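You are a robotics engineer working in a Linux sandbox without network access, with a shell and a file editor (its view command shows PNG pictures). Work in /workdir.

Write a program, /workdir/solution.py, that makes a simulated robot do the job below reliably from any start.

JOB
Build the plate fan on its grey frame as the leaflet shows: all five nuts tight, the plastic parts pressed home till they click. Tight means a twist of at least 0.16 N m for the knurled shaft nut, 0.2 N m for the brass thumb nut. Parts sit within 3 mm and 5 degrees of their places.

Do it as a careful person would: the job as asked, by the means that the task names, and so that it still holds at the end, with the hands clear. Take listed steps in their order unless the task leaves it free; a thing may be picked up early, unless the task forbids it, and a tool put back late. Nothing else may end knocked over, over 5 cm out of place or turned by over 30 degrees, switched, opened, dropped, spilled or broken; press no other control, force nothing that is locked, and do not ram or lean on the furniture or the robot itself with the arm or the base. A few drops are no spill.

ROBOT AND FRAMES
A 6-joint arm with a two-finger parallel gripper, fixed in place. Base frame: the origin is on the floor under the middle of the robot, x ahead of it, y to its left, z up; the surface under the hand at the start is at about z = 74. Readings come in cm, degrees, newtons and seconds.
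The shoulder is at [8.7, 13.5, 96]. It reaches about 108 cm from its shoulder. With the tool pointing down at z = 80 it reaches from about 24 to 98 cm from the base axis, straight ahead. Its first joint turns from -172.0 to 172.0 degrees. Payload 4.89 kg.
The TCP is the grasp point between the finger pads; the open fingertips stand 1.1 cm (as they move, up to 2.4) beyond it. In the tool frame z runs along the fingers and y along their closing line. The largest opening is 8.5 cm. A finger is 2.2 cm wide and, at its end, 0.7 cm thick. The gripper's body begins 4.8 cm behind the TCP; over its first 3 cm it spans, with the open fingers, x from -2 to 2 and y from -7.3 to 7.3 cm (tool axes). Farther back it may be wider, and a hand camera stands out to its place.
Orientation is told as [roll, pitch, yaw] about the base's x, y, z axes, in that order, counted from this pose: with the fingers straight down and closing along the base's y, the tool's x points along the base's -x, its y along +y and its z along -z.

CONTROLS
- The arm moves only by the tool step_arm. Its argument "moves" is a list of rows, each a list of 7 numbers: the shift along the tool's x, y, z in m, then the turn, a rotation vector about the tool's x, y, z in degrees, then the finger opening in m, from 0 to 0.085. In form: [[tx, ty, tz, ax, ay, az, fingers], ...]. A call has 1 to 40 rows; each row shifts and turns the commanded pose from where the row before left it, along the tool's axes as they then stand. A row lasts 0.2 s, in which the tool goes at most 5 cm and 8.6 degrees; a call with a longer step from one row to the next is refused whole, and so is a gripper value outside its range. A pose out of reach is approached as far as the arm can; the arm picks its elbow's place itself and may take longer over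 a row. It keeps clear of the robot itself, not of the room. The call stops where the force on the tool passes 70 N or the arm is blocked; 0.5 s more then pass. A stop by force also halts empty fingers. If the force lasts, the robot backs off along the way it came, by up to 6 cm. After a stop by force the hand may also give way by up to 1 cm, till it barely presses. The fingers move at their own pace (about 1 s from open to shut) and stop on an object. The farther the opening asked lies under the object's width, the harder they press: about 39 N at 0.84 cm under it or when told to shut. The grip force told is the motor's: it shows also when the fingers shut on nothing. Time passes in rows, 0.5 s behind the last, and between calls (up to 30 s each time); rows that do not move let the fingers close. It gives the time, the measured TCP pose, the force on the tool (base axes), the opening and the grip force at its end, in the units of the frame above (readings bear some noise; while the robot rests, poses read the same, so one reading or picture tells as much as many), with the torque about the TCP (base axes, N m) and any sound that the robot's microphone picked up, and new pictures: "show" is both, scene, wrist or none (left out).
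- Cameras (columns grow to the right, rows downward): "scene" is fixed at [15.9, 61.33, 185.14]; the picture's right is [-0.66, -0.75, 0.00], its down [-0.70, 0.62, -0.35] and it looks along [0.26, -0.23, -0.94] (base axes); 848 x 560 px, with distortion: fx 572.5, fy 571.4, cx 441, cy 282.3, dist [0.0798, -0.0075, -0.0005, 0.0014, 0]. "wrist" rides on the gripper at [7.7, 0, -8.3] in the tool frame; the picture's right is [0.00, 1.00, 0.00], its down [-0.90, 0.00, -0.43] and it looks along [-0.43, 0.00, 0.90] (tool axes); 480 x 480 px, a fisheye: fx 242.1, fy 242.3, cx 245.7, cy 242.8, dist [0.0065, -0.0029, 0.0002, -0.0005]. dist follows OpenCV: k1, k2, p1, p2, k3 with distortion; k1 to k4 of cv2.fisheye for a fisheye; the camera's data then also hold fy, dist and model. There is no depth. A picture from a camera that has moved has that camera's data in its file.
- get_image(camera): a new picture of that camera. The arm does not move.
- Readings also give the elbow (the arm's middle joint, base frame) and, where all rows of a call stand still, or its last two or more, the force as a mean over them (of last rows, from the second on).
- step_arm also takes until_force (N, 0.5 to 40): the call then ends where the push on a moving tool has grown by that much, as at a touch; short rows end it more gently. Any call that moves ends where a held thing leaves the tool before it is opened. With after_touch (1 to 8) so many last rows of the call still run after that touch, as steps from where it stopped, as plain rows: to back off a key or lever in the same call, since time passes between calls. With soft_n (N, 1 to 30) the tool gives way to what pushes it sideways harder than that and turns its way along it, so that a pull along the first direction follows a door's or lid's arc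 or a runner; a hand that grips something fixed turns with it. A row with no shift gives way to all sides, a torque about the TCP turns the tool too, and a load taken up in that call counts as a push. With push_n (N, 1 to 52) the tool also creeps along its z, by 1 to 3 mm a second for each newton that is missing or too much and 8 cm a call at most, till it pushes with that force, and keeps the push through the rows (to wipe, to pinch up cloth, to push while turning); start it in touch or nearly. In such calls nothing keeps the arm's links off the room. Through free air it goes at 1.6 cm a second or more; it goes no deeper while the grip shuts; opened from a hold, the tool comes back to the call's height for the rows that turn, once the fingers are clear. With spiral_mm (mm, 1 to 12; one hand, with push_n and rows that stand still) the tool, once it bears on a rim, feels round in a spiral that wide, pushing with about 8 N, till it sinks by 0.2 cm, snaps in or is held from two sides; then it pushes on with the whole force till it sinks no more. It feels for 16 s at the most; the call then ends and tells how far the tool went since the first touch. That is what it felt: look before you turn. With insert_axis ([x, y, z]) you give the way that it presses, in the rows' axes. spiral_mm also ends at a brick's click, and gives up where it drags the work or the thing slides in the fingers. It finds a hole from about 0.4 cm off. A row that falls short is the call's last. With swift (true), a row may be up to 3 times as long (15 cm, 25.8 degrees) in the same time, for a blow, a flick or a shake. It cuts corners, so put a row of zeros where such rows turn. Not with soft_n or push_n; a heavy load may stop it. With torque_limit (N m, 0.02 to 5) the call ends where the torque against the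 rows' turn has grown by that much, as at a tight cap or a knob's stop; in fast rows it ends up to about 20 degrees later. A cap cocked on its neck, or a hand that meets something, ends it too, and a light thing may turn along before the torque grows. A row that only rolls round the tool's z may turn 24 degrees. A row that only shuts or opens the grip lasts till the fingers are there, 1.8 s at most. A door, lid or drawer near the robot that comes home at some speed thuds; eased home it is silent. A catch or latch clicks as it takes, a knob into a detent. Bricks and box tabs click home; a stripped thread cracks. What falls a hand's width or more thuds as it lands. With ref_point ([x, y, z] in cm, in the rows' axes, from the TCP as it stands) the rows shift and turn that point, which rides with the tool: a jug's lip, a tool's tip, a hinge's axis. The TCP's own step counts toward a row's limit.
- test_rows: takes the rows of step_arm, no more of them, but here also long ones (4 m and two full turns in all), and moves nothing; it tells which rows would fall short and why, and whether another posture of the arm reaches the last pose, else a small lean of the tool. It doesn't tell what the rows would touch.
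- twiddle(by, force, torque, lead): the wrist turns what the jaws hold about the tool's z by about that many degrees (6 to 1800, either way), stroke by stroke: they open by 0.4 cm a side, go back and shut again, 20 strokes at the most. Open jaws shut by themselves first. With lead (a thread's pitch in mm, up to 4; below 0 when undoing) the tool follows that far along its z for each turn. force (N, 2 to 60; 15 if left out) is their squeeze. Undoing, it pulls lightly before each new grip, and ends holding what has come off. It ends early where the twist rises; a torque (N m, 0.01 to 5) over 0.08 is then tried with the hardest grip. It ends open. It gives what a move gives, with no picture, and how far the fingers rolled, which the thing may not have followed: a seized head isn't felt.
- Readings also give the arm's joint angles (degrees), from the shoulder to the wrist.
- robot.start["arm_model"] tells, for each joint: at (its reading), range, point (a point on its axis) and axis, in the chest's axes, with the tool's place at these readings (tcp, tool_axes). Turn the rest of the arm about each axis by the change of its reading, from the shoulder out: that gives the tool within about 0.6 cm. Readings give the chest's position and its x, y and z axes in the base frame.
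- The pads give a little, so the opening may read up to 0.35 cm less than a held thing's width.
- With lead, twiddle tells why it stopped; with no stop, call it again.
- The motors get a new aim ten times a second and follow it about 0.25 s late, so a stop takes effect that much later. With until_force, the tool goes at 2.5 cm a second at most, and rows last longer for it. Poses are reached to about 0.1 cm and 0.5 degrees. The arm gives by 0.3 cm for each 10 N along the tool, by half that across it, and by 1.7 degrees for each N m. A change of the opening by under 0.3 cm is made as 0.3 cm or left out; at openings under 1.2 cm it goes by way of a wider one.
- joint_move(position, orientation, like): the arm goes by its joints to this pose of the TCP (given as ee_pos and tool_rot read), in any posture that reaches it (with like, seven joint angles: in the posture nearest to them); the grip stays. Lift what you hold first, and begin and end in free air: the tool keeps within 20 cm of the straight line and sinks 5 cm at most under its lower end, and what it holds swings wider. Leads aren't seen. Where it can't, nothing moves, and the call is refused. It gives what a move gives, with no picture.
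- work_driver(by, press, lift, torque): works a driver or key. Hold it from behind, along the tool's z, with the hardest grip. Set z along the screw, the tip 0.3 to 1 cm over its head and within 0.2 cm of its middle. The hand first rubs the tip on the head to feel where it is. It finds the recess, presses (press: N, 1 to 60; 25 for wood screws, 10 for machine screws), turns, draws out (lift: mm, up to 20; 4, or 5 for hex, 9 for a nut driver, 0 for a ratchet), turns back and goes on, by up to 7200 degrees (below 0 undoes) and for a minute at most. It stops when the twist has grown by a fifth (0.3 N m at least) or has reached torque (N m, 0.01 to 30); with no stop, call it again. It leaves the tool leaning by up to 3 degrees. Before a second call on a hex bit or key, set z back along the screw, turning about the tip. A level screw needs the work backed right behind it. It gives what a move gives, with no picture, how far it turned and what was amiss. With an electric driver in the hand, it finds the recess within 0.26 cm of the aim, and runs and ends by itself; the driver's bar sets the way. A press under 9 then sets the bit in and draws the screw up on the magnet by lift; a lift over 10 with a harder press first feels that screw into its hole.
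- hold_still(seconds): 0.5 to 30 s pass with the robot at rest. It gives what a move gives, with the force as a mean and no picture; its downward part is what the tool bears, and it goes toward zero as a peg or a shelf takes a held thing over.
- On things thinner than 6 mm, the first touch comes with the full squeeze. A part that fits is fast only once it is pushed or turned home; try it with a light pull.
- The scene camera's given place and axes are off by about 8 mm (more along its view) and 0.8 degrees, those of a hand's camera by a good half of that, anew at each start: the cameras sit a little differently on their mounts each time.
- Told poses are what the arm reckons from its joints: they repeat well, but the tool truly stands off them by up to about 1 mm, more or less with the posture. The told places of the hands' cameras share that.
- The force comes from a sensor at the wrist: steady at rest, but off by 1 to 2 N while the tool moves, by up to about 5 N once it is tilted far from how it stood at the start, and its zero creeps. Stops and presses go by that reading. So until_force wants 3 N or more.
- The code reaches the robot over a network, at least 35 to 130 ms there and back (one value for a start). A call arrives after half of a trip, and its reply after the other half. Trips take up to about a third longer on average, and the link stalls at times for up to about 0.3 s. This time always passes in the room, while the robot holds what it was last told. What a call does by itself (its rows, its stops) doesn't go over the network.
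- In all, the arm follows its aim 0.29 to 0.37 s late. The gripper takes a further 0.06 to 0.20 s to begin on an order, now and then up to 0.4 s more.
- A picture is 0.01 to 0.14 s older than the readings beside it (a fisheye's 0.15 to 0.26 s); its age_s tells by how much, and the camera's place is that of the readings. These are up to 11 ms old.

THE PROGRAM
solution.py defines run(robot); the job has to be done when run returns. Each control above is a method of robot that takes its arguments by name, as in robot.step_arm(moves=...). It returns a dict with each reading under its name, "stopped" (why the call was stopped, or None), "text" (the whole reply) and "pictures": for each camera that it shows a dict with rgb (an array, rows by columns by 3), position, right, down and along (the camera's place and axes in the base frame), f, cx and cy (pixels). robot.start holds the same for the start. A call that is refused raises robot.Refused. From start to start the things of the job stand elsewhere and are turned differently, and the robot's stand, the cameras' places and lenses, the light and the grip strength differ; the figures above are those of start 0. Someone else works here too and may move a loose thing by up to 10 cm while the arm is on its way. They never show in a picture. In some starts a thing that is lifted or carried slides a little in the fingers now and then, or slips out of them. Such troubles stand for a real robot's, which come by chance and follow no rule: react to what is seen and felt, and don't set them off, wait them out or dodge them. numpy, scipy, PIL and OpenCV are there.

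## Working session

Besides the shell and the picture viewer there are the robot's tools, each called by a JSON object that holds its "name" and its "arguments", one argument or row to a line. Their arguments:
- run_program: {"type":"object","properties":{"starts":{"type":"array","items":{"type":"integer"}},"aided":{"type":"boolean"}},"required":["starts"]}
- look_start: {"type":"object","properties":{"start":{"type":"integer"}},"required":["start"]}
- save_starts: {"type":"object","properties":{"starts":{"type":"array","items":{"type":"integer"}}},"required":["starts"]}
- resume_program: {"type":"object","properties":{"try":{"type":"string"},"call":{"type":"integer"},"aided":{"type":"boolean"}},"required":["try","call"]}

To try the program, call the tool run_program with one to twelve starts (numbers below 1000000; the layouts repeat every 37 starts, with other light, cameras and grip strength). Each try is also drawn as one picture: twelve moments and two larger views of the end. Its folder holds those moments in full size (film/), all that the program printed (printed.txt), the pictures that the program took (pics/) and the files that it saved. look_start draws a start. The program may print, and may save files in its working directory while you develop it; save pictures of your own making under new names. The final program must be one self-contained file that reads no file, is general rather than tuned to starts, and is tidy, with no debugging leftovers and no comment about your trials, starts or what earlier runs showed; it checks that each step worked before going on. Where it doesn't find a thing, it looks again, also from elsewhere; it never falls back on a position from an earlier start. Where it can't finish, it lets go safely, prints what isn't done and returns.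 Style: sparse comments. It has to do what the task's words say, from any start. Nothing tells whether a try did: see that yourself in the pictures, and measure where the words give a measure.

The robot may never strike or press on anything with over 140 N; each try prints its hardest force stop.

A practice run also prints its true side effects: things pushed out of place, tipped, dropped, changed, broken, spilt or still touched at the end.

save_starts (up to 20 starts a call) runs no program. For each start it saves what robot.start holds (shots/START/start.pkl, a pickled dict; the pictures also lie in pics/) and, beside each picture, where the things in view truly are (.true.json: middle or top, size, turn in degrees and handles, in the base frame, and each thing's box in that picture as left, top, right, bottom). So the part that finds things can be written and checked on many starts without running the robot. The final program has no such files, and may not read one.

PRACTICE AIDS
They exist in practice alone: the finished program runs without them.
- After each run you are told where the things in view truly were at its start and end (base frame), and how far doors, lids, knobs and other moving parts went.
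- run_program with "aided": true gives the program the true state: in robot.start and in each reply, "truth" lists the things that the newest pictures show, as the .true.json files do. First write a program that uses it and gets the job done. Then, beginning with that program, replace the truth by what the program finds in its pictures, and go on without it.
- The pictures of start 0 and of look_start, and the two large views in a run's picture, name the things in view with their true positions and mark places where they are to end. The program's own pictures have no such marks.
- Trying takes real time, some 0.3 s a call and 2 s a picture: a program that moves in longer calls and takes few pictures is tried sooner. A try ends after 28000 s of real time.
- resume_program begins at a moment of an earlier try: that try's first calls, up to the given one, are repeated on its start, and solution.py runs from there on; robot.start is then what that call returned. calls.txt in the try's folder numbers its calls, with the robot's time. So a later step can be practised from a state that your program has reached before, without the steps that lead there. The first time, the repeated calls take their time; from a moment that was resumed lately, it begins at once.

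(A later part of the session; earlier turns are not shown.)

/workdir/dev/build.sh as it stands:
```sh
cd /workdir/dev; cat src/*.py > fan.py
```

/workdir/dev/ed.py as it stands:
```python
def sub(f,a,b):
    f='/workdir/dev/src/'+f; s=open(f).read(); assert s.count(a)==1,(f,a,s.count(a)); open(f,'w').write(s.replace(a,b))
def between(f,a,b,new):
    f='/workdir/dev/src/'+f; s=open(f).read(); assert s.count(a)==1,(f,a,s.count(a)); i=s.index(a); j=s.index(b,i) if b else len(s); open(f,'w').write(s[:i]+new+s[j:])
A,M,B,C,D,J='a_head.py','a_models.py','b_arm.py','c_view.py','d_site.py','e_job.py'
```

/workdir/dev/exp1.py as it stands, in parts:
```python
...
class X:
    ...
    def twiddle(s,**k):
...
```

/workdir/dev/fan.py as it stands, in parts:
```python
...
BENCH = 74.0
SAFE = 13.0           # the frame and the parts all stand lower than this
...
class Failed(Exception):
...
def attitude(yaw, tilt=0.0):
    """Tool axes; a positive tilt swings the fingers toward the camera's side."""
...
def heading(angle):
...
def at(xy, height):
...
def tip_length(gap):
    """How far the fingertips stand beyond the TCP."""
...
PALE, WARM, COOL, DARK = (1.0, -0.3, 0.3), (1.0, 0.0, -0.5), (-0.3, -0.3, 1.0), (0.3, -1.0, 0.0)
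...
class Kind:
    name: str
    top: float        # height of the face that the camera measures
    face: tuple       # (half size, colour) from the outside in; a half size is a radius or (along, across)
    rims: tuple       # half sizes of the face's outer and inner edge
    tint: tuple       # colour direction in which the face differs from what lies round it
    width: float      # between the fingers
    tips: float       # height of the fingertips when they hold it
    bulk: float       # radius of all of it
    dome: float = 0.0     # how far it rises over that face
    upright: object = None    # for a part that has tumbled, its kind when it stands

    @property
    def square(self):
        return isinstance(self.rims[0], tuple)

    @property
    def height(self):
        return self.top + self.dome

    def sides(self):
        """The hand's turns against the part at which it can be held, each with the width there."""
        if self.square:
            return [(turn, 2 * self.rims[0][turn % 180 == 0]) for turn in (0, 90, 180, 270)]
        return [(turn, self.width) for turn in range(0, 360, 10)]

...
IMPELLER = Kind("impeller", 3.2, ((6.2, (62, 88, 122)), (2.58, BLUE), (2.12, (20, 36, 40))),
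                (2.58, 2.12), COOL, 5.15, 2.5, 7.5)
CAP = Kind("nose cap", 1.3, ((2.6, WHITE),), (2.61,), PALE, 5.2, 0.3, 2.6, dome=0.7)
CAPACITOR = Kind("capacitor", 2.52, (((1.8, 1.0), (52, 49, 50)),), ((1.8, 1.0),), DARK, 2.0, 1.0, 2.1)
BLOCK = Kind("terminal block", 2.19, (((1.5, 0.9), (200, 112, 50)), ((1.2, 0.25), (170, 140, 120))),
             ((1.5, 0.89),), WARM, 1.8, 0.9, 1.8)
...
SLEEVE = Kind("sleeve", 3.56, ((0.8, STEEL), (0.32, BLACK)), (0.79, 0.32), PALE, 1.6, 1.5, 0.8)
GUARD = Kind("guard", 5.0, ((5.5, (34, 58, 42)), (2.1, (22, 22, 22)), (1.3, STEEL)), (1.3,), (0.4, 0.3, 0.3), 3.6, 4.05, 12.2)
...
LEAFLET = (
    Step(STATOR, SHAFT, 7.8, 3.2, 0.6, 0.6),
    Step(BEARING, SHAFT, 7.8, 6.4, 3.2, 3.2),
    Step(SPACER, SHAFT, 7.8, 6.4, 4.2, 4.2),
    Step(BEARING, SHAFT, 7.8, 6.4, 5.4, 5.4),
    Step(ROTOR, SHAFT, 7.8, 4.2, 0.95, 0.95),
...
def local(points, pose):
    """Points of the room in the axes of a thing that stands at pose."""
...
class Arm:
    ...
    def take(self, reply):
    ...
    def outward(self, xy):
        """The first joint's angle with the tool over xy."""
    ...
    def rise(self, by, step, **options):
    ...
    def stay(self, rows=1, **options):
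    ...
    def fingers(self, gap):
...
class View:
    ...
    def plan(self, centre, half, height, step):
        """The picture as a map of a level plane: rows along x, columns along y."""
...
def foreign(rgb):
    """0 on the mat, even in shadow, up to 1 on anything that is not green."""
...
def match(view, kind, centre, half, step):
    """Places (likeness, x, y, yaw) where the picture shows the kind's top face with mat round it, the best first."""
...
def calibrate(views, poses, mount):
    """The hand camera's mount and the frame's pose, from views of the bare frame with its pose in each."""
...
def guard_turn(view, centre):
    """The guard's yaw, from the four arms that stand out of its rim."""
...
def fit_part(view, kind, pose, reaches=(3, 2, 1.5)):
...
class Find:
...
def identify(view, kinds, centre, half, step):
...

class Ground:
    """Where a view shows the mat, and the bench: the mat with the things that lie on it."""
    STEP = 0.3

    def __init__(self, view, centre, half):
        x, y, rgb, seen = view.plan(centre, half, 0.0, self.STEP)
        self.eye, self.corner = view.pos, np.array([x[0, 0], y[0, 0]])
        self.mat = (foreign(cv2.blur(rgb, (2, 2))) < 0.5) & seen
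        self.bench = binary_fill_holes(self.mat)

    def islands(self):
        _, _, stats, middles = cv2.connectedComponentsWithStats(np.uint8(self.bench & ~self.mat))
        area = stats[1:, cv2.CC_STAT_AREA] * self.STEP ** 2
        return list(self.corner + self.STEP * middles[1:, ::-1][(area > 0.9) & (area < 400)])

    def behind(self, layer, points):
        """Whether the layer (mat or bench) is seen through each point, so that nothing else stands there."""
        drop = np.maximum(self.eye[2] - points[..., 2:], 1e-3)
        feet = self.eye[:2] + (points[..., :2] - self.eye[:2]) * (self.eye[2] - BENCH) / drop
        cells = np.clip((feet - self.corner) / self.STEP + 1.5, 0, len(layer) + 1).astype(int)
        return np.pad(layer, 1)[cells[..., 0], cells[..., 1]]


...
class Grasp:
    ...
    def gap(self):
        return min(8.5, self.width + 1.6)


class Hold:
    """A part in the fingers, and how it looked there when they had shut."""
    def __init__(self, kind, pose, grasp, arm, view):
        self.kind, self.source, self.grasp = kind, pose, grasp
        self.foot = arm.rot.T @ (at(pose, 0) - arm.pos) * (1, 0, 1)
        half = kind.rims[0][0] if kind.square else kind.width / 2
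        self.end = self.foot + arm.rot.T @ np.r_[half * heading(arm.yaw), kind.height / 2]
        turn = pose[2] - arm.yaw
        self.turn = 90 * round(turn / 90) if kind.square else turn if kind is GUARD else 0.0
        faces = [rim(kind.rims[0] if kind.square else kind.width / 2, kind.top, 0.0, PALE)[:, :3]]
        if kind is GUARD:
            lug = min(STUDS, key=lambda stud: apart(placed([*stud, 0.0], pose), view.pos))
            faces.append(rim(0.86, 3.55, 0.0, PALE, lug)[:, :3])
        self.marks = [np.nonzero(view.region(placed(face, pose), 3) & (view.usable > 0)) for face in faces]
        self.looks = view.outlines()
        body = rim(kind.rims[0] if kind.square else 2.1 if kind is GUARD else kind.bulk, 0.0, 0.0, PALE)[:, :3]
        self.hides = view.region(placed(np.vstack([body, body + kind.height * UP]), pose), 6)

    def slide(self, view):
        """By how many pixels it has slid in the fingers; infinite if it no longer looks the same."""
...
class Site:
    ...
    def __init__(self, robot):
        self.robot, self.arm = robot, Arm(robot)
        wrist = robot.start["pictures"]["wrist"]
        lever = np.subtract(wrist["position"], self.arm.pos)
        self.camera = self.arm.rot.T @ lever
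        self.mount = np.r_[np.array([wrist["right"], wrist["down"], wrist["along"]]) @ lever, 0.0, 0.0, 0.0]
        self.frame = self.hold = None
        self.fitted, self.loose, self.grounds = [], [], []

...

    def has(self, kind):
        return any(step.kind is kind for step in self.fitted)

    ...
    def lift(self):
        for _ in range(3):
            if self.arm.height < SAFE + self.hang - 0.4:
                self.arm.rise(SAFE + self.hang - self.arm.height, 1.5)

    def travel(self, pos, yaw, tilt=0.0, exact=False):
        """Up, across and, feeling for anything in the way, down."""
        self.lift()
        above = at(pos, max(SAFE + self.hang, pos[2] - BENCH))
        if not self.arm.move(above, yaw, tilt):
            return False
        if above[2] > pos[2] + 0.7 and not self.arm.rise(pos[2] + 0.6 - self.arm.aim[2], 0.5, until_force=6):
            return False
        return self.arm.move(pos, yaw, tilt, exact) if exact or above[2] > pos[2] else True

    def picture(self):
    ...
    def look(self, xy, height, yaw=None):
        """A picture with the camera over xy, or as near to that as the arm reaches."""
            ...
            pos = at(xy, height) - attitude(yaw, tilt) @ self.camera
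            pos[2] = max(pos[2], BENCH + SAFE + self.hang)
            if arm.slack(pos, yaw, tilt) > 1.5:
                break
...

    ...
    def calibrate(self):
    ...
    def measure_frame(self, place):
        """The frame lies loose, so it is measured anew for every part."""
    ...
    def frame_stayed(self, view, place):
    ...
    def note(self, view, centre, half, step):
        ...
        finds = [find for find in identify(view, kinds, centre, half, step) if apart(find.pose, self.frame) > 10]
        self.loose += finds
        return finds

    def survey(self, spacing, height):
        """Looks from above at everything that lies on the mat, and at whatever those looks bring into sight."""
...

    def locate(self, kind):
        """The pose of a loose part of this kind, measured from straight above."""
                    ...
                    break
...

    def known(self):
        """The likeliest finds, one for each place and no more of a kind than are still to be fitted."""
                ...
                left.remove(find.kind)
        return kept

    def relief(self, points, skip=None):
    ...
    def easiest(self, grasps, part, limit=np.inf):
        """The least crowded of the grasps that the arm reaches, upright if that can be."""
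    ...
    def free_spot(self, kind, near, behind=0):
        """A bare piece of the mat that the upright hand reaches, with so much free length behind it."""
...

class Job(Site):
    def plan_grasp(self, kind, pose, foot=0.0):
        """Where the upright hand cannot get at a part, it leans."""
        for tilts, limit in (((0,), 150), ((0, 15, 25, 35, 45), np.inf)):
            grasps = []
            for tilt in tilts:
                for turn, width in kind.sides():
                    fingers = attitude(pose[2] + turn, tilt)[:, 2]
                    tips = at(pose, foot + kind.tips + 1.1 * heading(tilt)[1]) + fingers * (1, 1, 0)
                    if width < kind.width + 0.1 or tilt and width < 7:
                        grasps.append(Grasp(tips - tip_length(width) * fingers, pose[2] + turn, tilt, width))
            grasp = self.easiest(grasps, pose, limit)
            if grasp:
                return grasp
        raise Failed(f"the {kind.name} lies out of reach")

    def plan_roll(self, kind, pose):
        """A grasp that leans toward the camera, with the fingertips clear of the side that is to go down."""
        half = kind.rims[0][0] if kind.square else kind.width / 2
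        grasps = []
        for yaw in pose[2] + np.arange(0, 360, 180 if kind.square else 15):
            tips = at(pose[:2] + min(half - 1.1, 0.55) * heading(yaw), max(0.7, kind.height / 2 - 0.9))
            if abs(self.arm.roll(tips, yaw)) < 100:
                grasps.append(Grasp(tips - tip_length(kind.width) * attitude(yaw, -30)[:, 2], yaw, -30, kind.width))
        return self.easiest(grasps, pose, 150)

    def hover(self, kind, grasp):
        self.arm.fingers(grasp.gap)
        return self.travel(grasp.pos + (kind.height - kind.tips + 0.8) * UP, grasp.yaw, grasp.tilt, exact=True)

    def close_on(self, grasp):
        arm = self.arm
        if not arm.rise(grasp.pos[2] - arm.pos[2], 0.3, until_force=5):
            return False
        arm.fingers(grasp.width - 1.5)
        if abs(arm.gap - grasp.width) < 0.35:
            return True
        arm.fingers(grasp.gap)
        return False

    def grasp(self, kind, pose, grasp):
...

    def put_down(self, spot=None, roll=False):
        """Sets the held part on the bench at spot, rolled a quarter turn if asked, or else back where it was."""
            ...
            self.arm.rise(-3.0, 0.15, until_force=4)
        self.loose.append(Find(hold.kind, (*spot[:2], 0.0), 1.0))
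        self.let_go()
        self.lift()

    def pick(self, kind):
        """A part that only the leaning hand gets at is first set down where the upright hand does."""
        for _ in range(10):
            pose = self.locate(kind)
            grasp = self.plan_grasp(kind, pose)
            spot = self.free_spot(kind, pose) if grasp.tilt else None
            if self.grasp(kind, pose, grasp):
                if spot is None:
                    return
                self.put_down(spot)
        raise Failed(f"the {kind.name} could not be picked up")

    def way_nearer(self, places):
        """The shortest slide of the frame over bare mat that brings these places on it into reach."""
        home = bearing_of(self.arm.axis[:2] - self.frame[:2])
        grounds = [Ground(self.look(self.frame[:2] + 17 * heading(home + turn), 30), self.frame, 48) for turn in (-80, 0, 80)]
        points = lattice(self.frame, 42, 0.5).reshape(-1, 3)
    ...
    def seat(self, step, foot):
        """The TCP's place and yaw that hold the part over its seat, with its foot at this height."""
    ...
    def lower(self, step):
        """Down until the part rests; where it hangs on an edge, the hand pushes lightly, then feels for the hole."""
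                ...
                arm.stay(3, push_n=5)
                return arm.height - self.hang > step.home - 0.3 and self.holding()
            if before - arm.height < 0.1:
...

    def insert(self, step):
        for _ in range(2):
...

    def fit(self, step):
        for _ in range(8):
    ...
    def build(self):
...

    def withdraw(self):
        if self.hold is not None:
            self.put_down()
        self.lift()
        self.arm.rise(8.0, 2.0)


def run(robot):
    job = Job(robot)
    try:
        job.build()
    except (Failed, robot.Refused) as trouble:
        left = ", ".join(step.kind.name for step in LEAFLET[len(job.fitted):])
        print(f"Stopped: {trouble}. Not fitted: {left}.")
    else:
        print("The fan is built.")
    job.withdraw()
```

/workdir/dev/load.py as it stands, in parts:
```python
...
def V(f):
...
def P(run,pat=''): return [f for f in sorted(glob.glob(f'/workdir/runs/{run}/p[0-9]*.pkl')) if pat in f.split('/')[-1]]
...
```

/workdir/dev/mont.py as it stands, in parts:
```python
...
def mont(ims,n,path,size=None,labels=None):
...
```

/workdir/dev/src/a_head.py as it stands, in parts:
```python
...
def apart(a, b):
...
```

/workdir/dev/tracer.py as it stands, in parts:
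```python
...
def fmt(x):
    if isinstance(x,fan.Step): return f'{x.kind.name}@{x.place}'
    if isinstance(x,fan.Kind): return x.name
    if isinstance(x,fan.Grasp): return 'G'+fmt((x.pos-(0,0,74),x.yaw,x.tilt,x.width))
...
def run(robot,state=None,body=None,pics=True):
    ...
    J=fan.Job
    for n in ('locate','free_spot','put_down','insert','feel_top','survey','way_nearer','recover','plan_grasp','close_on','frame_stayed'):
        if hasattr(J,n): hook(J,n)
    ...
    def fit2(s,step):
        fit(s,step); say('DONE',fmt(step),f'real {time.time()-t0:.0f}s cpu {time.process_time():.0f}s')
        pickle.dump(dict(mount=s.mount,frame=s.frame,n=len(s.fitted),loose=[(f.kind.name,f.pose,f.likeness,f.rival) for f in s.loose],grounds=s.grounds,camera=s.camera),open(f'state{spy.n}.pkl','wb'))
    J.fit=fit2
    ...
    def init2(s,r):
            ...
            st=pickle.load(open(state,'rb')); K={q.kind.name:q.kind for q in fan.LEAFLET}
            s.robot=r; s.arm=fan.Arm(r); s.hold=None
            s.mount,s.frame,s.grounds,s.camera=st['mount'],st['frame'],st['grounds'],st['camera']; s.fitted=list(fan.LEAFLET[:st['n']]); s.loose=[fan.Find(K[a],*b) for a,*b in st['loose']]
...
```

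```bash
cd /workdir/runs; for s in 38 40; do tail -14 020_start$s/log.txt | cut -c1-210; echo; done; for s in 39 42; do tail -7 020_start$s/log.txt | cut -c1-260; echo; done; grep -B5 "close_on.*False" 020_start47/log.txt | cut -c1-260
```

```text
103 step 1  p[43.52, -19.61, 2.77] r[0.1, -29.9, -29.9] F[0.3, 0.3, -0.6] M[-0.06, 0.02, -0.01] g1.78/37.8 | joints allow a turn about the tool's z of: [190.0, -150.0]
# 103 close_on G((43.55 -19.59 2.79) -30.10 -30 1.80) -> True 
104 get_  {'camera': 'wrist'}
105 test 15 
106 step 9  p[43.49, -19.55, 15.77] r[0.1, -29.9, -29.9] F[0.0, 0.2, -1.7] M[-0.08, -0.08, -0.03] g1.78/37.8 | joints allow a turn about the tool's z of: [190.0, -150.0]
107 step 17  p[51.77, -21.67, 15.7] r[0.6, 60.0, -25.3] F[-2.0, -1.9, 1.8] M[0.01, -0.33, -0.31] g1.78/38.0 | joints allow a turn about the tool's z of: [180.0, -170.0]
108 step 21 {'until_force': 6} p[51.76, -21.64, 5.21] r[0.6, 60.0, -25.3] F[-2.5, -1.4, 1.6] M[-0.01, -0.33, -0.29] g1.78/37.7 | joints allow a turn about the tool's z of: [180.0, -170.0]
109 step 4  p[51.76, -21.66, 4.88] r[0.6, 60.0, -25.3] F[-1.9, -2.2, 0.8] M[0.1, -0.22, -0.35] g1.78/37.7 | joints allow a turn about the tool's z of: [180.0, -170.0]
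110 step 21 {'until_force': 4} p[51.79, -21.64, 2.35] r[0.6, 60.0, -25.3] F[-1.6, -2.0, 2.9] M[0.01, -0.33, -0.29] g1.78/37.7 | joints allow a turn about the tool's z of: [180.0, -170.0] | stopped in row 21: th
111 step 1  p[51.79, -21.64, 2.35] r[0.6, 60.0, -25.3] F[-1.8, -2.0, 2.1] M[0.03, -0.32, -0.31] g2.76/0.1 | joints allow a turn about the tool's z of: [180.0, -170.0]
112 step 10  p[51.72, -21.68, 15.97] r[0.6, 59.9, -25.3] F[-2.2, -1.4, 1.0] M[0.03, -0.25, -0.29] g2.76/0.1 | joints allow a turn about the tool's z of: [180.0, -170.0]
# 112 put_down (50.62 -21.14 74.00) True -> None 
113 step 13  p[56.47, -26.18, 15.99] r[0.0, 0.1, -40.7] F[0.5, 0.1, -0.1] M[-0.01, 0.09, 0.02] g2.76/0.0 | joints allow a turn about the tool's z of: [170.0, -170.0]
114 get_  {'camera': 'wrist'}

76 step 1  p[50.09, -18.17, 3.95] r[0.1, -29.9, 23.0] F[1.0, 0.3, 2.8] M[-0.05, 0.28, 0.05] g5.16/37.6 | joints allow a turn about the tool's z of: [250.0, -100.0]
# 76 close_on G((50.07 -18.24 3.92) 23.00 -30 5.20) -> True 
77 get_  {'camera': 'wrist'}
78 test 15 
79 step 9  p[50.14, -18.18, 16.94] r[0.1, -29.9, 23.0] F[1.7, 0.3, 2.5] M[-0.08, 0.37, 0.02] g5.16/37.7 | joints allow a turn about the tool's z of: [250.0, -100.0]
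80 step 17  p[54.11, -11.2, 17.0] r[0.6, 60.2, 30.7] F[0.1, 0.4, -2.9] M[-0.22, 0.29, 0.12] g5.16/37.8 | joints allow a turn about the tool's z of: [200.0, -150.0]
81 step 24 {'until_force': 6} p[54.04, -11.22, 5.01] r[0.6, 60.2, 30.7] F[-0.5, -0.6, -3.4] M[-0.18, 0.32, 0.05] g5.16/38.1 | joints allow a turn about the tool's z of: [200.0, -150.0]
82 step 4  p[53.87, -11.34, 4.47] r[0.6, 60.1, 30.7] F[0.5, -0.4, -3.4] M[-0.19, 0.38, 0.03] g5.16/37.2 | joints allow a turn about the tool's z of: [200.0, -150.0]
83 step 21 {'until_force': 4} p[53.86, -11.32, 2.09] r[0.5, 60.2, 30.7] F[0.4, -0.2, -2.6] M[-0.24, 0.39, 0.06] g5.16/37.8 | joints allow a turn about the tool's z of: [200.0, -150.0] | stopped in row 20: the f
84 step 1  p[53.86, -11.32, 2.09] r[0.6, 60.1, 30.7] F[0.1, -0.3, -3.0] M[-0.19, 0.33, 0.05] g6.17/0.1 | joints allow a turn about the tool's z of: [200.0, -150.0]
85 step 10  p[53.94, -11.37, 15.95] r[0.5, 60.1, 30.6] F[0.1, -0.2, -3.7] M[-0.24, 0.42, 0.04] g6.17/0.1 | joints allow a turn about the tool's z of: [200.0, -150.0]
# 85 put_down (53.17 -11.75 74.00) True -> None 
86 step 17  p[59.88, -15.62, 15.94] r[-0.1, 0.2, -29.8] F[0.5, -0.1, 0.2] M[0.0, 0.06, 0.0] g6.17/0.0 | joints allow a turn about the tool's z of: [170.0, -170.0]
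87 get_  {'camera': 'wrist'}

50 step 4  p[30.26, 50.65, 5.09] r[0.0, -30.1, 75.2] F[-1.5, -0.1, 2.7] M[-0.13, -0.14, -0.1] g3.59/0.1 | joints allow a turn about the tool's z of: [200.0, -140.0]
51 step 4  p[30.16, 50.59, 5.11] r[0.0, -30.1, 75.2] F[-1.3, -0.6, 2.8] M[-0.05, -0.09, -0.06] g3.59/0.1 | joints allow a turn about the tool's z of: [200.0, -140.0]
52 step 4  p[30.14, 50.59, 5.14] r[0.0, -30.1, 75.2] F[-1.4, -0.5, 2.9] M[-0.09, -0.1, -0.07] g3.59/0.0 | joints allow a turn about the tool's z of: [200.0, -140.0]
53 step 8 {'until_force': 5} p[30.16, 50.67, 2.68] r[0.0, -30.1, 75.2] F[-1.6, -0.4, 2.9] M[-0.1, -0.13, -0.09] g3.59/0.1 | joints allow a turn about the tool's z of: [200.0, -140.0]
54 step 1  p[30.16, 50.67, 2.68] r[0.0, -30.1, 75.2] F[-1.3, -0.3, 2.9] M[-0.14, -0.11, -0.09] g0.57/0.1 | joints allow a turn about the tool's z of: [200.0, -140.0]
55 step 1  p[30.16, 50.67, 2.68] r[0.0, -30.1, 75.2] F[-1.4, -0.3, 2.9] M[-0.11, -0.09, -0.07] g3.56/0.0 | joints allow a turn about the tool's z of: [200.0, -140.0]
# 55 close_on G((30.18 50.63 2.78) 74.94 -30 2.00) -> False 

45 step 4  p[64.59, -7.24, 5.82] r[0.1, -30.4, -89.5] F[-2.4, 0.5, 9.1] M[-0.03, -0.03, 0.12] g7.07/1.7 | joints allow a turn about the tool's z of: [90.0, -250.0]
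46 step 4  p[64.52, -7.16, 5.79] r[0.2, -30.4, -89.5] F[-1.9, -0.2, 15.2] M[-0.03, 0.02, 0.14] g7.18/4.0 | joints allow a turn about the tool's z of: [90.0, -250.0]
47 step 4  p[64.61, -7.19, 5.7] r[-0.8, -29.8, -89.0] F[1.3, 0.4, 20.2] M[0.02, 0.38, 0.07] g7.25/11.1 | joints allow a turn about the tool's z of: [90.0, -250.0]
48 step 4  p[64.48, -7.21, 5.72] r[0.1, -30.4, -89.7] F[1.6, 0.0, 24.2] M[-0.03, 0.6, 0.15] g7.29/12.7 | joints allow a turn about the tool's z of: [90.0, -250.0]
49 step 4  p[64.46, -7.21, 5.65] r[-0.2, -30.4, -89.4] F[1.3, -0.6, 27.9] M[-0.06, 0.84, 0.18] g7.4/15.2 | joints allow a turn about the tool's z of: [90.0, -250.0]
50 step 10 {'until_force': 5} p[64.42, -7.18, 5.86] r[0.2, -30.1, -89.6] F[0.3, 1.8, 7.0] M[-0.05, 0.01, 0.07] g7.07/5.9 | joints allow a turn about the tool's z of: [90.0, -250.0] | stopped in row 3: the force on the tool changed by as much as was asked; the 
# 50 close_on G((64.45 -7.20 2.76) 270.47 -30 5.40) -> False 

53 step 4  p[38.8, -4.61, 6.88] r[-0.1, -29.6, -74.8] F[-0.4, 1.1, -0.2] M[-0.1, -0.03, 0.03] g5.71/0.1 | joints allow a turn about the tool's z of: [110.0, -230.0]
54 step 4  p[38.88, -4.77, 6.85] r[-0.1, -29.6, -74.8] F[0.5, 0.6, -0.1] M[-0.02, 0.08, -0.01] g5.71/0.0 | joints allow a turn about the tool's z of: [110.0, -230.0]
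55 step 4  p[38.88, -4.77, 6.86] r[-0.1, -29.6, -74.8] F[-0.3, 0.7, -0.1] M[-0.04, -0.03, 0.05] g5.71/0.1 | joints allow a turn about the tool's z of: [110.0, -230.0]
56 step 4  p[38.9, -4.74, 6.82] r[-0.1, -29.6, -74.8] F[-0.2, 0.0, 0.1] M[0.06, -0.02, 0.04] g5.71/0.0 | joints allow a turn about the tool's z of: [110.0, -230.0]
57 step 10 {'until_force': 5} p[38.87, -4.73, 4.82] r[-0.1, -29.6, -74.8] F[-0.4, 0.3, 0.4] M[0.04, 0.04, 0.03] g5.71/0.6 | joints allow a turn about the tool's z of: [110.0, -230.0] | stopped in row 9: the force on the tool changed by as much as was asked; th
# 57 close_on G((38.87 -4.71 3.86) 285.00 -30 4.15) -> False 
```

```bash
cd /workdir/dev; cat > t4.py <<'E'
from load import *
ims=[];lab=[]
for r in ('37','38','40','47','48'):
    for f in P('020_start'+r,'body'):
        v=V(f)
        if v.d['gap']>0 and abs(v.pos[2]-98)<1.5:
            x,y,rgb,seen=v.plan(v.pos,4.5,1.5,0.045); ims.append(np.clip(rgb,0,255)); lab.append(r+' '+f.split('/')[-1][1:5]+' '+str(len(v.d['truth'])))
mont(ims,6,'/workdir/a.png',200,lab)
E
python3 t4.py && echo ok
```

```text
ok
```

View /workdir/a.png

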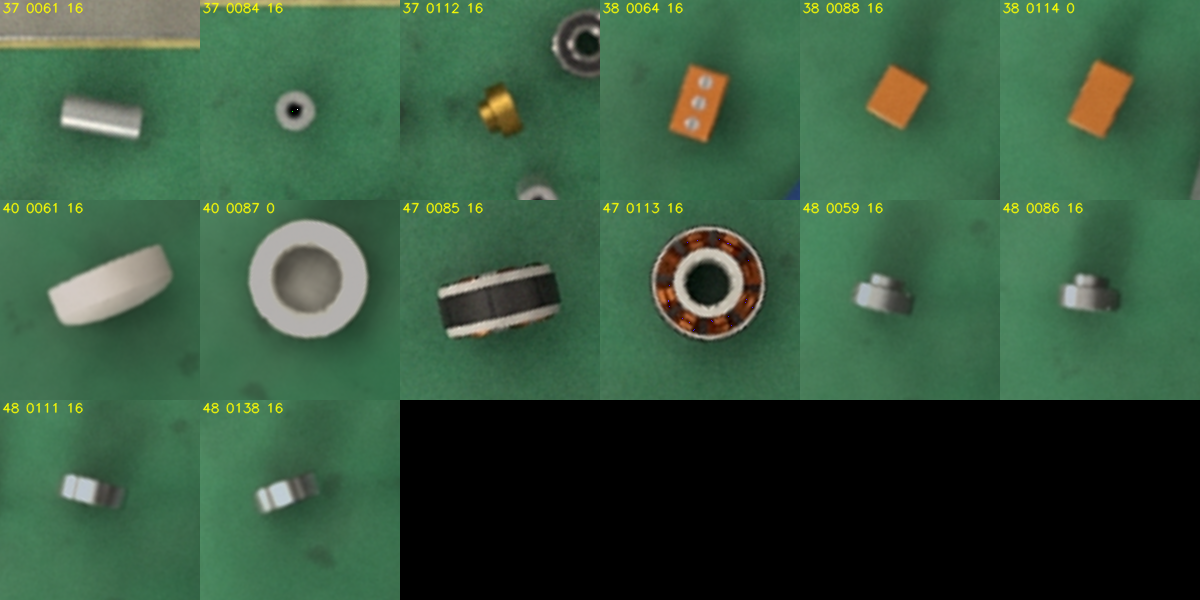

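```bash
cd /workdir/dev; python3 - <<'E'
from ed import *
sub(C,'''class Ground:''','''def outlined(kind, blob):
    """A tumbled part as a box round the blob's points, its width along the axis about which it is to be rolled."""
    centre, (length, width), yaw = cv2.minAreaRect(np.float32(blob))
    if (length > width) != (kind is SLEEVE):
        length, width, yaw = width, length, yaw + 90
    height = np.clip(np.prod(kind.size) / (length * width + 1e-3), min(kind.size), max(kind.size))
    shape = Kind(kind.name, height, (), ((length / 2, width / 2),), kind.tint, width, max(0.15, height / 2 - 1.45),
                 np.hypot(length, width) / 2, dome=max(kind.size) - height, upright=kind)
    return Find(shape, (*centre, yaw), 0.5)


def strays(view, kind, centre, half):
    """Things on the mat that by size and colour could be a part of this kind, however it lies."""
    x, y, rgb, seen = view.plan(centre, half + kind.bulk, np.mean(kind.size) / 2, 0.08)
    rgb = cv2.blur(rgb, (3, 3))
    count, labels = cv2.connectedComponents(np.uint8((foreign(rgb) > 0.4) | ~seen))
    rim_labels = set(np.r_[labels[0], labels[-1], labels[:, 0], labels[:, -1], labels[~seen]])
    least, finds = np.prod(sorted(kind.size)[:2]), []
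    for blob in (labels == label for label in range(1, count) if label not in rim_labels):
        red, _, blue = rgb[blob].mean(0)
        if blob.sum() * 0.08 ** 2 > 0.4 * least and (red > 1.7 * blue) == (kind.tint is WARM):
            finds.append(outlined(kind, np.c_[x[blob], y[blob]]))
    return [find for find in finds if find.kind.bulk < 0.65 * np.linalg.norm(kind.size) and find.kind.width < 8]


def marked(view, kind, pose):
    """How strongly anything pale, such as a screw or a tag, stands out on a square part's top."""
    x, y, rgb, _ = view.plan(pose, kind.bulk, kind.top, 0.05)
    inside = (np.abs(local(np.dstack([x, y, x]), pose)[..., :2]) < np.subtract(kind.rims[0], 0.35)).all(2)
    blue = cv2.blur(rgb[..., 2], (4, 4))[inside]
    return (blue.max() - np.median(blue)) / (np.median(blue) + 30)


class Ground:''')
sub(M,'''    def sides(self):''','''    @property
    def size(self):
        return (*(2 * half for half in (self.rims[0] if self.square else (self.bulk, self.bulk))), self.height)

    def sides(self):''')
E
sh build.sh; cat > t5.py <<'E'
from load import *
K={q.kind.name:q.kind for q in LEAFLET}
C=[('020_start37',61,'sleeve'),('020_start37',84,'sleeve'),('020_start37',112,'thumb nut'),('020_start38',64,'terminal block'),('020_start38',88,'terminal block'),('020_start38',114,'terminal block'),('020_start40',61,'nose cap'),('020_start40',87,'nose cap'),('020_start47',85,'stator'),('020_start48',59,'shaft nut'),('020_start48',86,'shaft nut'),('020_start48',111,'bearing'),('020_start48',138,'bearing'),('018_start41',669,'sleeve'),('017_start7',421,'terminal block')]
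for r,n,k in C:
    v=V(P(r,f'p{n:04d}')[0]); k=K[k]; c=v.pos if r!='018_start41' else (34.4,80.1)
    s=[f for f in strays(v,k,c,13) if apart(f.pose,c)<3]
    m=[f for f in identify(v,set(K.values()),c,3,0.1) if f.sure]
    print(r[-2:],n,k.name,[(np.round(f.kind.size,2).tolist(),round(f.kind.top,1),round(f.pose[2]%180)) for f in s],[(f.kind.name,round(f.likeness,2),round(fit_part(v,f.kind,f.pose)[1],2),round(marked(v,f.kind,f.pose),2) if f.kind.square else '') for f in m])
import re
for name in ('capacitor','terminal block','cover'):
    out=[]
    for d in sorted(glob.glob('/workdir/runs/01[78]*')):
        for l in open(d+'/events.txt'):
            m=re.match(r'(\d+) locate '+name+r' -> \((\S+) (\S+) (\S+)\)',l)
            if m:
                pose=[float(x) for x in m.groups()[1:]]; v=V(f'{d}/p{int(m[1]):04d}_locate.pkl')
                g=[f for f in P(d.split('/')[-1],'grasp') if int(f.split('/')[-1][1:5])>int(m[1])]
                out.append(f'{marked(v,K[name],pose):.2f}/'+(f'{marked(V(g[0]),K[name],pose):.2f}' if g else ''))
    print(name,*out)
E
python3 t5.py
```

```text
37 61 sleeve [([3.81, 1.63, 3.56], np.float64(1.6), 81)] []
37 84 sleeve [([1.76, 1.76, 3.56], np.float64(2.9), 0)] [('sleeve', 0.97, np.float64(0.98), '')]
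37 112 thumb nut [([1.79, 2.36, 2.4], np.float64(2.0), 117)] [('thumb nut', 0.78, np.float64(0.13), '')]
38 64 terminal block [([2.18, 3.47, 3.0], np.float64(1.8), 72)] [('terminal block', 0.96, np.float64(1.0), np.float32(0.8))]
38 88 terminal block [([2.29, 2.69, 3.0], np.float64(1.9), 59)] [('terminal block', 0.88, np.float64(0.45), np.float32(0.48))]
38 114 terminal block [([2.18, 3.4, 3.0], np.float64(1.8), 63)] [('terminal block', 0.96, np.float64(1.0), np.float32(0.06))]
40 61 nose cap [([2.37, 5.49, 5.2], np.float64(4.1), 23)] [('shaft nut', 0.73, np.float64(0.2), ''), ('shaft nut', 0.73, np.float64(0.22), '')]
40 87 nose cap [([5.2, 5.28, 5.2], np.float64(2.0), 0)] [('nose cap', 0.92, np.float64(0.45), '')]
47 85 stator [([2.81, 5.13, 5.2], np.float64(4.5), 13)] []
48 59 shaft nut [([1.76, 2.56, 2.8], np.float64(2.6), 0)] [('sleeve', 0.74, np.float64(0.32), '')]
48 86 shaft nut [([1.68, 2.48, 2.8], np.float64(2.8), 0)] [('sleeve', 0.75, np.float64(0.32), '')]
48 111 bearing [([1.28, 2.89, 3.2], np.float64(2.7), 166)] []
48 138 bearing [([1.29, 2.83, 3.2], np.float64(2.7), 18)] []
41 669 sleeve [([3.71, 1.48, 3.56], np.float64(1.7), 178)] []
t7 421 terminal block [([2.24, 3.36, 3.0], np.float64(1.8), 0)] [('terminal block', 0.96, np.float64(0.92), np.float32(0.83))]
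capacitor 0.30/0.65 0.41/0.58 0.60/0.27 0.15/1.56 0.42/1.61 0.58/1.39 0.86/1.35 0.23/1.42 0.64/1.39 0.49/0.21 0.81/0.94 0.62/0.75 0.46/1.30 0.65/0.83 0.05/0.83 0.24/0.45
terminal block 0.94/0.81 0.99/0.07 0.95/1.33 0.94/0.60 1.12/1.10 0.96/0.95 1.04/0.98 0.95/0.66 1.13/0.73 1.03/0.83 1.09/1.75 0.95/0.77 1.00/0.95 0.92/0.90 1.06/1.12 0.99/0.81 1.03/1.13 1.04/0.89 1.03/0.79 1.10/0.92 1.23/0.71 1.20/0.72 1.18/0.85 1.14/0.70 1.09/0.60 1.17/1.35 1.21/0.61 1.07/0.62 1.07/0.72 1.13/0.63 1.12/0.50 1.00/1.21 1.23/0.62 1.09/0.95 1.23/0.90 1.09/1.01 1.10/0.99 1.04/0.94 1.03/1.03 1.12/1.00 0.60/1.31 0.78/0.26 0.88/1.08 0.87/0.78 0.84/1.03 0.83/1.03 0.07/0.10 0.06/0.10 0.06/0.14 0.08/0.18 0.93/0.66 0.92/0.76 0.96/0.64 0.95/0.67 0.94/0.73 1.00/0.57 0.98/0.65 1.00/0.70 1.08/0.75 0.92/0.82 0.80/0.52 0.82/1.38 1.02/1.34 0.98/0.89 0.99/0.49 0.71/1.31 0.53/0.76 0.67/0.80 0.99/0.77 1.26/1.39 0.78/0.77 0.57/0.49
cover 0.06/0.16 0.07/0.15 0.06/0.11 0.07/0.23 0.05/0.18 0.06/0.18 0.05/0.19 0.08/0.14 0.09/0.23 0.10/0.27 0.10/0.26 0.07/0.23 0.10/0.22 0.10/0.19
```

```bash
cd /workdir/dev; python3 - <<'E'
from ed import *
sub(C,'''    width: float

    @property
    def pose(self):''','''    width: float
    play: float = 1.6

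    @property
    def pose(self):''')
sub(C,"min(8.5, self.width + 1.6)","min(8.5, self.width + self.play)")
sub(C,"self.kind, self.source, self.grasp = kind, pose, grasp","self.kind, self.source, self.grasp, self.gap = kind, pose, grasp, arm.gap")
sub(C,'''        half = kind.rims[0][0] if kind.square else kind.width / 2
        self.end = self.foot + arm.rot.T @ np.r_[half * heading(arm.yaw), kind.height / 2]
''','''        self.end = self.foot + arm.rot.T @ np.r_[kind.size[0] * heading(arm.yaw), kind.top] / 2
''')
sub(D,"self.fitted, self.loose, self.grounds = [], [], []","self.fitted, self.loose, self.grounds, self.upset = [], [], [], set()")
sub(D,'''    def has(self''','''    @property
    def cruise(self):
        return SAFE + max(self.hang, 3.0)

    def has(self''')
sub(D,'''            if self.arm.height < SAFE + self.hang - 0.4:
                self.arm.rise(SAFE + self.hang - self.arm.height, 1.5)''','''            if self.arm.height < self.cruise - 0.4:
                self.arm.rise(self.cruise - self.arm.height, 1.5)''')
sub(D,"max(SAFE + self.hang, pos[2] - BENCH)","max(self.cruise, pos[2] - BENCH)")
sub(D,"max(pos[2], BENCH + SAFE + self.hang)","max(pos[2], BENCH + self.cruise)")
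sub(D,'''        self.loose += finds
        return finds
''','''        for kind in kinds & self.upset:
            others = [find.pose for find in finds if find.kind is not kind and find.likeness > 0.8]
            finds += [stray for stray in strays(view, kind, centre, half)
                      if all(apart(stray.pose, pose) > 1.5 for pose in others)]
        self.loose += finds
        return finds
''')
between(D,'    def locate(self, kind):','    def known(','')
sub(D,'''        return kept
''','''        return kept + [find for find in self.loose if find.kind.upright and all(apart(find.pose, other.pose) > 2 for other in kept)]
''')
between(J,'class Job(Site):','    def plan_grasp(','''class Job(Site):
    def locate(self, kind):
        """A loose part of this kind, measured from straight above: its shape as it lies, and its pose."""
        for spacing, height in ((16, 36), (11, 31), (8, 27), (None, None)):
            for _ in range(12):
                guesses = [find for find in self.loose if kind in (find.kind, find.kind.upright)]
                if not guesses:
                    break
                xy = max(guesses, key=lambda find: find.rank).pose
                view = self.look(xy, 24)
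                self.loose = [find for find in self.loose if apart(find.pose, xy) > 9]
                finds = [find for find in self.note(view, xy, 13, 0.1)
                         if apart(find.pose, xy) < 2.5 and kind in (find.kind, find.kind.upright)]
                for find in finds:
                    if find.kind.upright:
                        return find.kind, np.array(find.pose)
                    if find.sure:
                        x, y, yaw = find.pose
                        find.pose, share = fit_part(view, kind, (x, y, guard_turn(view, (x, y)) if kind is GUARD else yaw))
                        if share > 0.35 and (kind not in self.upset or self.stands(kind, find.pose, view)):
                            return kind, find.pose
                self.loose = [find for find in self.loose if find not in finds]
            if spacing:
                if spacing < 10:
                    self.upset.add(kind)
                self.survey(spacing, height)
        raise Failed(f"no {kind.name} was found")

    def feel_top(self, kind, lowest):
        """Sets the fingertips on the top of the part below them and gives its foot's height."""
        gap = 4.5 if kind is IMPELLER else 0.0 if kind.square or kind is CAP else 0.7 * kind.width
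        length = kind.height + tip_length(gap)
        self.arm.fingers(gap)
        self.arm.rise(lowest + length - self.arm.height, 0.15, until_force=4)
        return self.arm.height - length

    def stands(self, kind, pose, view):
        """Whether a part that may have tumbled is the right way up, by its height and the marks on its top."""
        if kind in (GUARD, IMPELLER):
            return True
        grasp = self.plan_grasp(kind, pose)
        if grasp.tilt:
            return True
        self.arm.fingers(grasp.gap)
        self.travel(at(pose, max(kind.size) + 3.0), grasp.yaw, exact=True)
        if kind in (BLOCK, CAPACITOR) and max(marked(seen, kind, pose) for seen in (view, self.picture())) < 0.3:
            return False
        return -0.22 < self.feel_top(kind, -0.5) < 0.35

''')
between(J,'        half = kind.rims[0][0] if kind.square else kind.width / 2\n        grasps = []','        return self.easiest(grasps, pose, 150)','''        grasps = []
        for yaw in (pose[2], pose[2] + 180):
            tips = at(pose[:2] + min(kind.size[0] / 2 - 1.1, 0.55) * heading(yaw), kind.tips + 0.55)
            if abs(self.arm.roll(tips, yaw)) < 100:
                grasps.append(Grasp(tips - tip_length(kind.width) * attitude(yaw, -30)[:, 2], yaw, -30, kind.width))
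''')
between(J,'    def close_on(','    def put_down(','''    def close_on(self, grasp, tolerance=0.35):
        arm = self.arm
        if not arm.rise(grasp.pos[2] - arm.pos[2], 0.3, until_force=5):
            return False
        arm.fingers(grasp.width - tolerance - 1.15)
        if abs(arm.gap - grasp.width) < tolerance:
            return True
        arm.fingers(grasp.gap)
        return False

    def grasp(self, kind, pose, grasp):
        if not self.hover(kind, grasp):
            return False
        if not kind.upright:
            seen, share = fit_part(self.picture(), kind, pose, (5, 3, 2, 1.5))
            if share < 0.25 or apart(seen, pose) > (0.5 if grasp.tilt else 0.25):
                return False
        if not self.close_on(grasp, 0.8 if kind.upright else 0.35):
            return False
        self.hold = Hold(kind, pose, grasp, self.arm, self.picture())
        self.loose = [find for find in self.loose if apart(find.pose, pose) > 2]
        self.lift()
        return True

    def holding(self):
        return abs(self.arm.gap - self.hold.gap) < 0.5

    def let_go(self):
        self.arm.fingers(self.hold.gap + 1.0)
        self.hold = None

''')
sub(J,'''        self.loose.append(Find(hold.kind, (*spot[:2], 0.0), 1.0))
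''','''        kind = hold.kind.upright or hold.kind
        self.upset.add(kind)
        self.loose += [Find(kind, (*xy[:2], 0.0), 1.0) for xy in ([spot] if self.holding() else [hold.source, spot])]
''')
between(J,'    def pick(self, kind):','    def way_nearer(','''    def pick(self, kind):
        """A tumbled part is first rolled upright, and a far one set down where the upright hand gets at it."""
        for _ in range(14):
            shape, pose = self.locate(kind)
            roll = self.plan_roll(shape, pose) if shape.upright else None
            grasp = roll or self.plan_grasp(shape, pose)
            spot = self.free_spot(shape, pose, 30 if roll else 0) if grasp.tilt or shape.upright else None
            if not self.grasp(shape, pose, grasp):
                self.upset.add(kind)
            elif spot is None:
                return
            else:
                self.put_down(spot, grasp is roll)
        raise Failed(f"the {kind.name} could not be picked up")

''')
between(J,'    def insert(self, step):','    def fit(self, step):','''    def fell_on_seat(self, step):
        """Whether a part that has slipped out lies on its seat; the hand then holds it again."""
        grasp = Grasp(*self.seat(step, step.rest), 0.0, self.hold.grasp.width, play=1.0)
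        return self.hover(step.kind, grasp) and self.close_on(grasp) and self.hold.slide(self.picture()) < 6

    def insert(self, step):
        for _ in range(2):
            if self.holding():
                self.travel(*self.seat(step, step.clear + 0.6), exact=True)
                view = self.picture()
            if self.holding() and (self.hold.slide(view) > 1 or not self.frame_stayed(view, step.place)):
                return False
            if self.holding() and self.lower(step):
                return True
            if not self.holding():
                return self.fell_on_seat(step)
            if step.kind is not GUARD:
                self.measure_frame(step.place)
        return False

    def press(self, step):
        arm = self.arm
        self.let_go()
        arm.rise(step.kind.height - step.kind.tips + 0.9, 1.0)
        self.feel_top(step.kind, step.home - 0.4)
        for force in range(8, 37, 4):
            if "snap" in arm.heard or "click" in arm.heard:
                return
            arm.stay(5, push_n=force)
        if "snap" not in arm.heard and "click" not in arm.heard:
            raise Failed(f"the {step.kind.name} did not click")

    def tighten(self, step):
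        arm = self.arm
        self.hold = None
        for _ in range(7):
            reply = arm.take(self.robot.twiddle(by=1800, lead=step.pitch, torque=step.twist))
            arm.grip = arm.gap
            if "rose to the torque" in reply["text"]:
                arm.rise(step.kind.height + 1.0, 1.0)
                if self.feel_top(step.kind, step.home - 0.4) < step.home + 0.25:
                    return
                break
        raise Failed(f"the {step.kind.name} did not go tight on its seat")

''')
sub(J,"> step.home - 0.3 and","> step.home - 0.18 and")
E
sh build.sh; grep -n "def insert" -A16 fan.py | head -5; sed -i "s/s.robot=r; s.arm=fan.Arm(r); s.hold=None/s.robot=r; s.arm=fan.Arm(r); s.hold=None; s.upset=set()/; s/'frame_stayed'):/'frame_stayed','stands','plan_roll','fell_on_seat'):/" tracer.py; sed -i "s/if isinstance(x,fan.Kind): return x.name/if isinstance(x,fan.Kind): return x.name+('~'+fmt(x.size[:2])+fmt(x.top) if x.upright else '')/; s/for f in s.loose\],grounds/for f in s.loose if not f.kind.upright],grounds/" tracer.py; python3 -c "import tracer"
```

```text
1193:    def insert(self, step):
1194-        for _ in range(2):
1195-            if self.holding():
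1196-                self.travel(*self.seat(step, step.clear + 0.6), exact=True)
1197-                view = self.picture()
```

```bash
cd /workdir/dev; python3 - <<'E'
from ed import *
between(J,'    def insert(self, step):','    def press(','''    def insert(self, step):
        for _ in range(2):
            if self.holding() and self.travel(*self.seat(step, step.clear + 0.6), exact=True):
                view = self.picture()
                if self.holding() and (self.hold.slide(view) > 1 or not self.frame_stayed(view, step.place)):
                    return False
                if self.lower(step):
                    return True
            if not self.holding():
                return self.fell_on_seat(step)
            if step.kind is not GUARD:
                self.measure_frame(step.place)
        return False

''')
sub(J,'''        return self.hover(step.kind, grasp) and self.close_on(grasp) and self.hold.slide(self.picture()) < 6
''','''        return (apart(self.arm.pos, grasp.pos) < 4 and self.hover(step.kind, grasp) and self.close_on(grasp)
                and self.hold.slide(self.picture()) < 6)
''')
sub(J,"[hold.source, spot])]","[self.arm.pos, hold.source])]")
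between(J,'    def withdraw(self):',None,'''    def withdraw(self):
        if self.hold is not None:
            self.put_down()
        self.lift()
        self.arm.rise(8.0, 2.0)


def run(robot):
    job = Job(robot)
    try:
        job.build()
    except (Failed, robot.Refused) as trouble:
        left = ", ".join(step.kind.name for step in LEAFLET[len(job.fitted):])
        print(f"Stopped: {trouble}. Not fitted: {left}.")
    else:
        print("The fan is built.")
    job.withdraw()
''')
E
sh build.sh; cat > x_drop.py <<'E'
from fan import *
import time
NAMES=['sleeve','thumb nut','shaft nut','terminal block','capacitor','nose cap','spacer','sleeve','thumb nut','bearing','stator','rotor','cover']
def body(job,say):
    job.calibrate(); K={s.kind.name:s.kind for s in LEAFLET}
    seed=int(abs(job.frame[0]*1000+job.frame[1]*77))%100000; rng=np.random.default_rng(seed)
    job.survey(16,36); t0=time.time(); note=job.note; ban=[]
    def note2(*a):
        f=note(*a); bad=[q for q in f if any((q.kind.upright or q.kind) is k and apart(q.pose,p)<2 for k,p in ban)]
        job.loose=[q for q in job.loose if q not in bad]; return [q for q in f if q not in bad]
    job.note=note2
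    for name in rng.choice(NAMES,6,replace=False):
        if time.time()-t0>1100: break
        kind=K[name]; ban.clear()
        try:
            job.pick(kind); src=job.hold.source
            ban[:]=[(kind,f.pose) for f in job.known() if f.kind is kind]
            job.loose=[q for q in job.loose if (q.kind.upright or q.kind) is not kind]
            d=apart(src,job.frame); xy=src[:2]+(job.frame[:2]-src[:2])*rng.uniform(0,max(0,1-19/d))
            if xy[0]<33: xy[0]=33
            job.travel(at(xy,14),job.arm.outward(xy)+rng.uniform(-90,90),rng.uniform(10,55))
            job.arm.fingers(job.hold.gap+1.5); job.arm.stay(5); job.hold.told=1; job.put_down(); n0=job.robot.n
            job.pick(kind)
            key={'thumb nut':'thumb'}.get(name,name); tr=[q for q in job.robot.seen if key in q['name'] and apart(q['centre'],job.hold.source)<2]
            say('RESULT',name,'calls',str(job.robot.n-n0),'tilt',str([q['tilt'] for q in tr])); print(name,job.robot.n-n0,[q['tilt'] for q in tr],end='; ')
            job.put_down()
        except Failed as e:
            say('RESULT',name,'FAILED',str(e)); print(name,'FAILED',e,end='; ')
            if job.hold: job.put_down()
E
cat > /workdir/solution.py <<'E'
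import sys,os
sys.path.insert(0,'/workdir/dev')
def run(robot):
    import tracer,x_drop
    tracer.run(robot,body=x_drop.body)
E
python3 -c "import x_drop"
```

```text
(no output)
```

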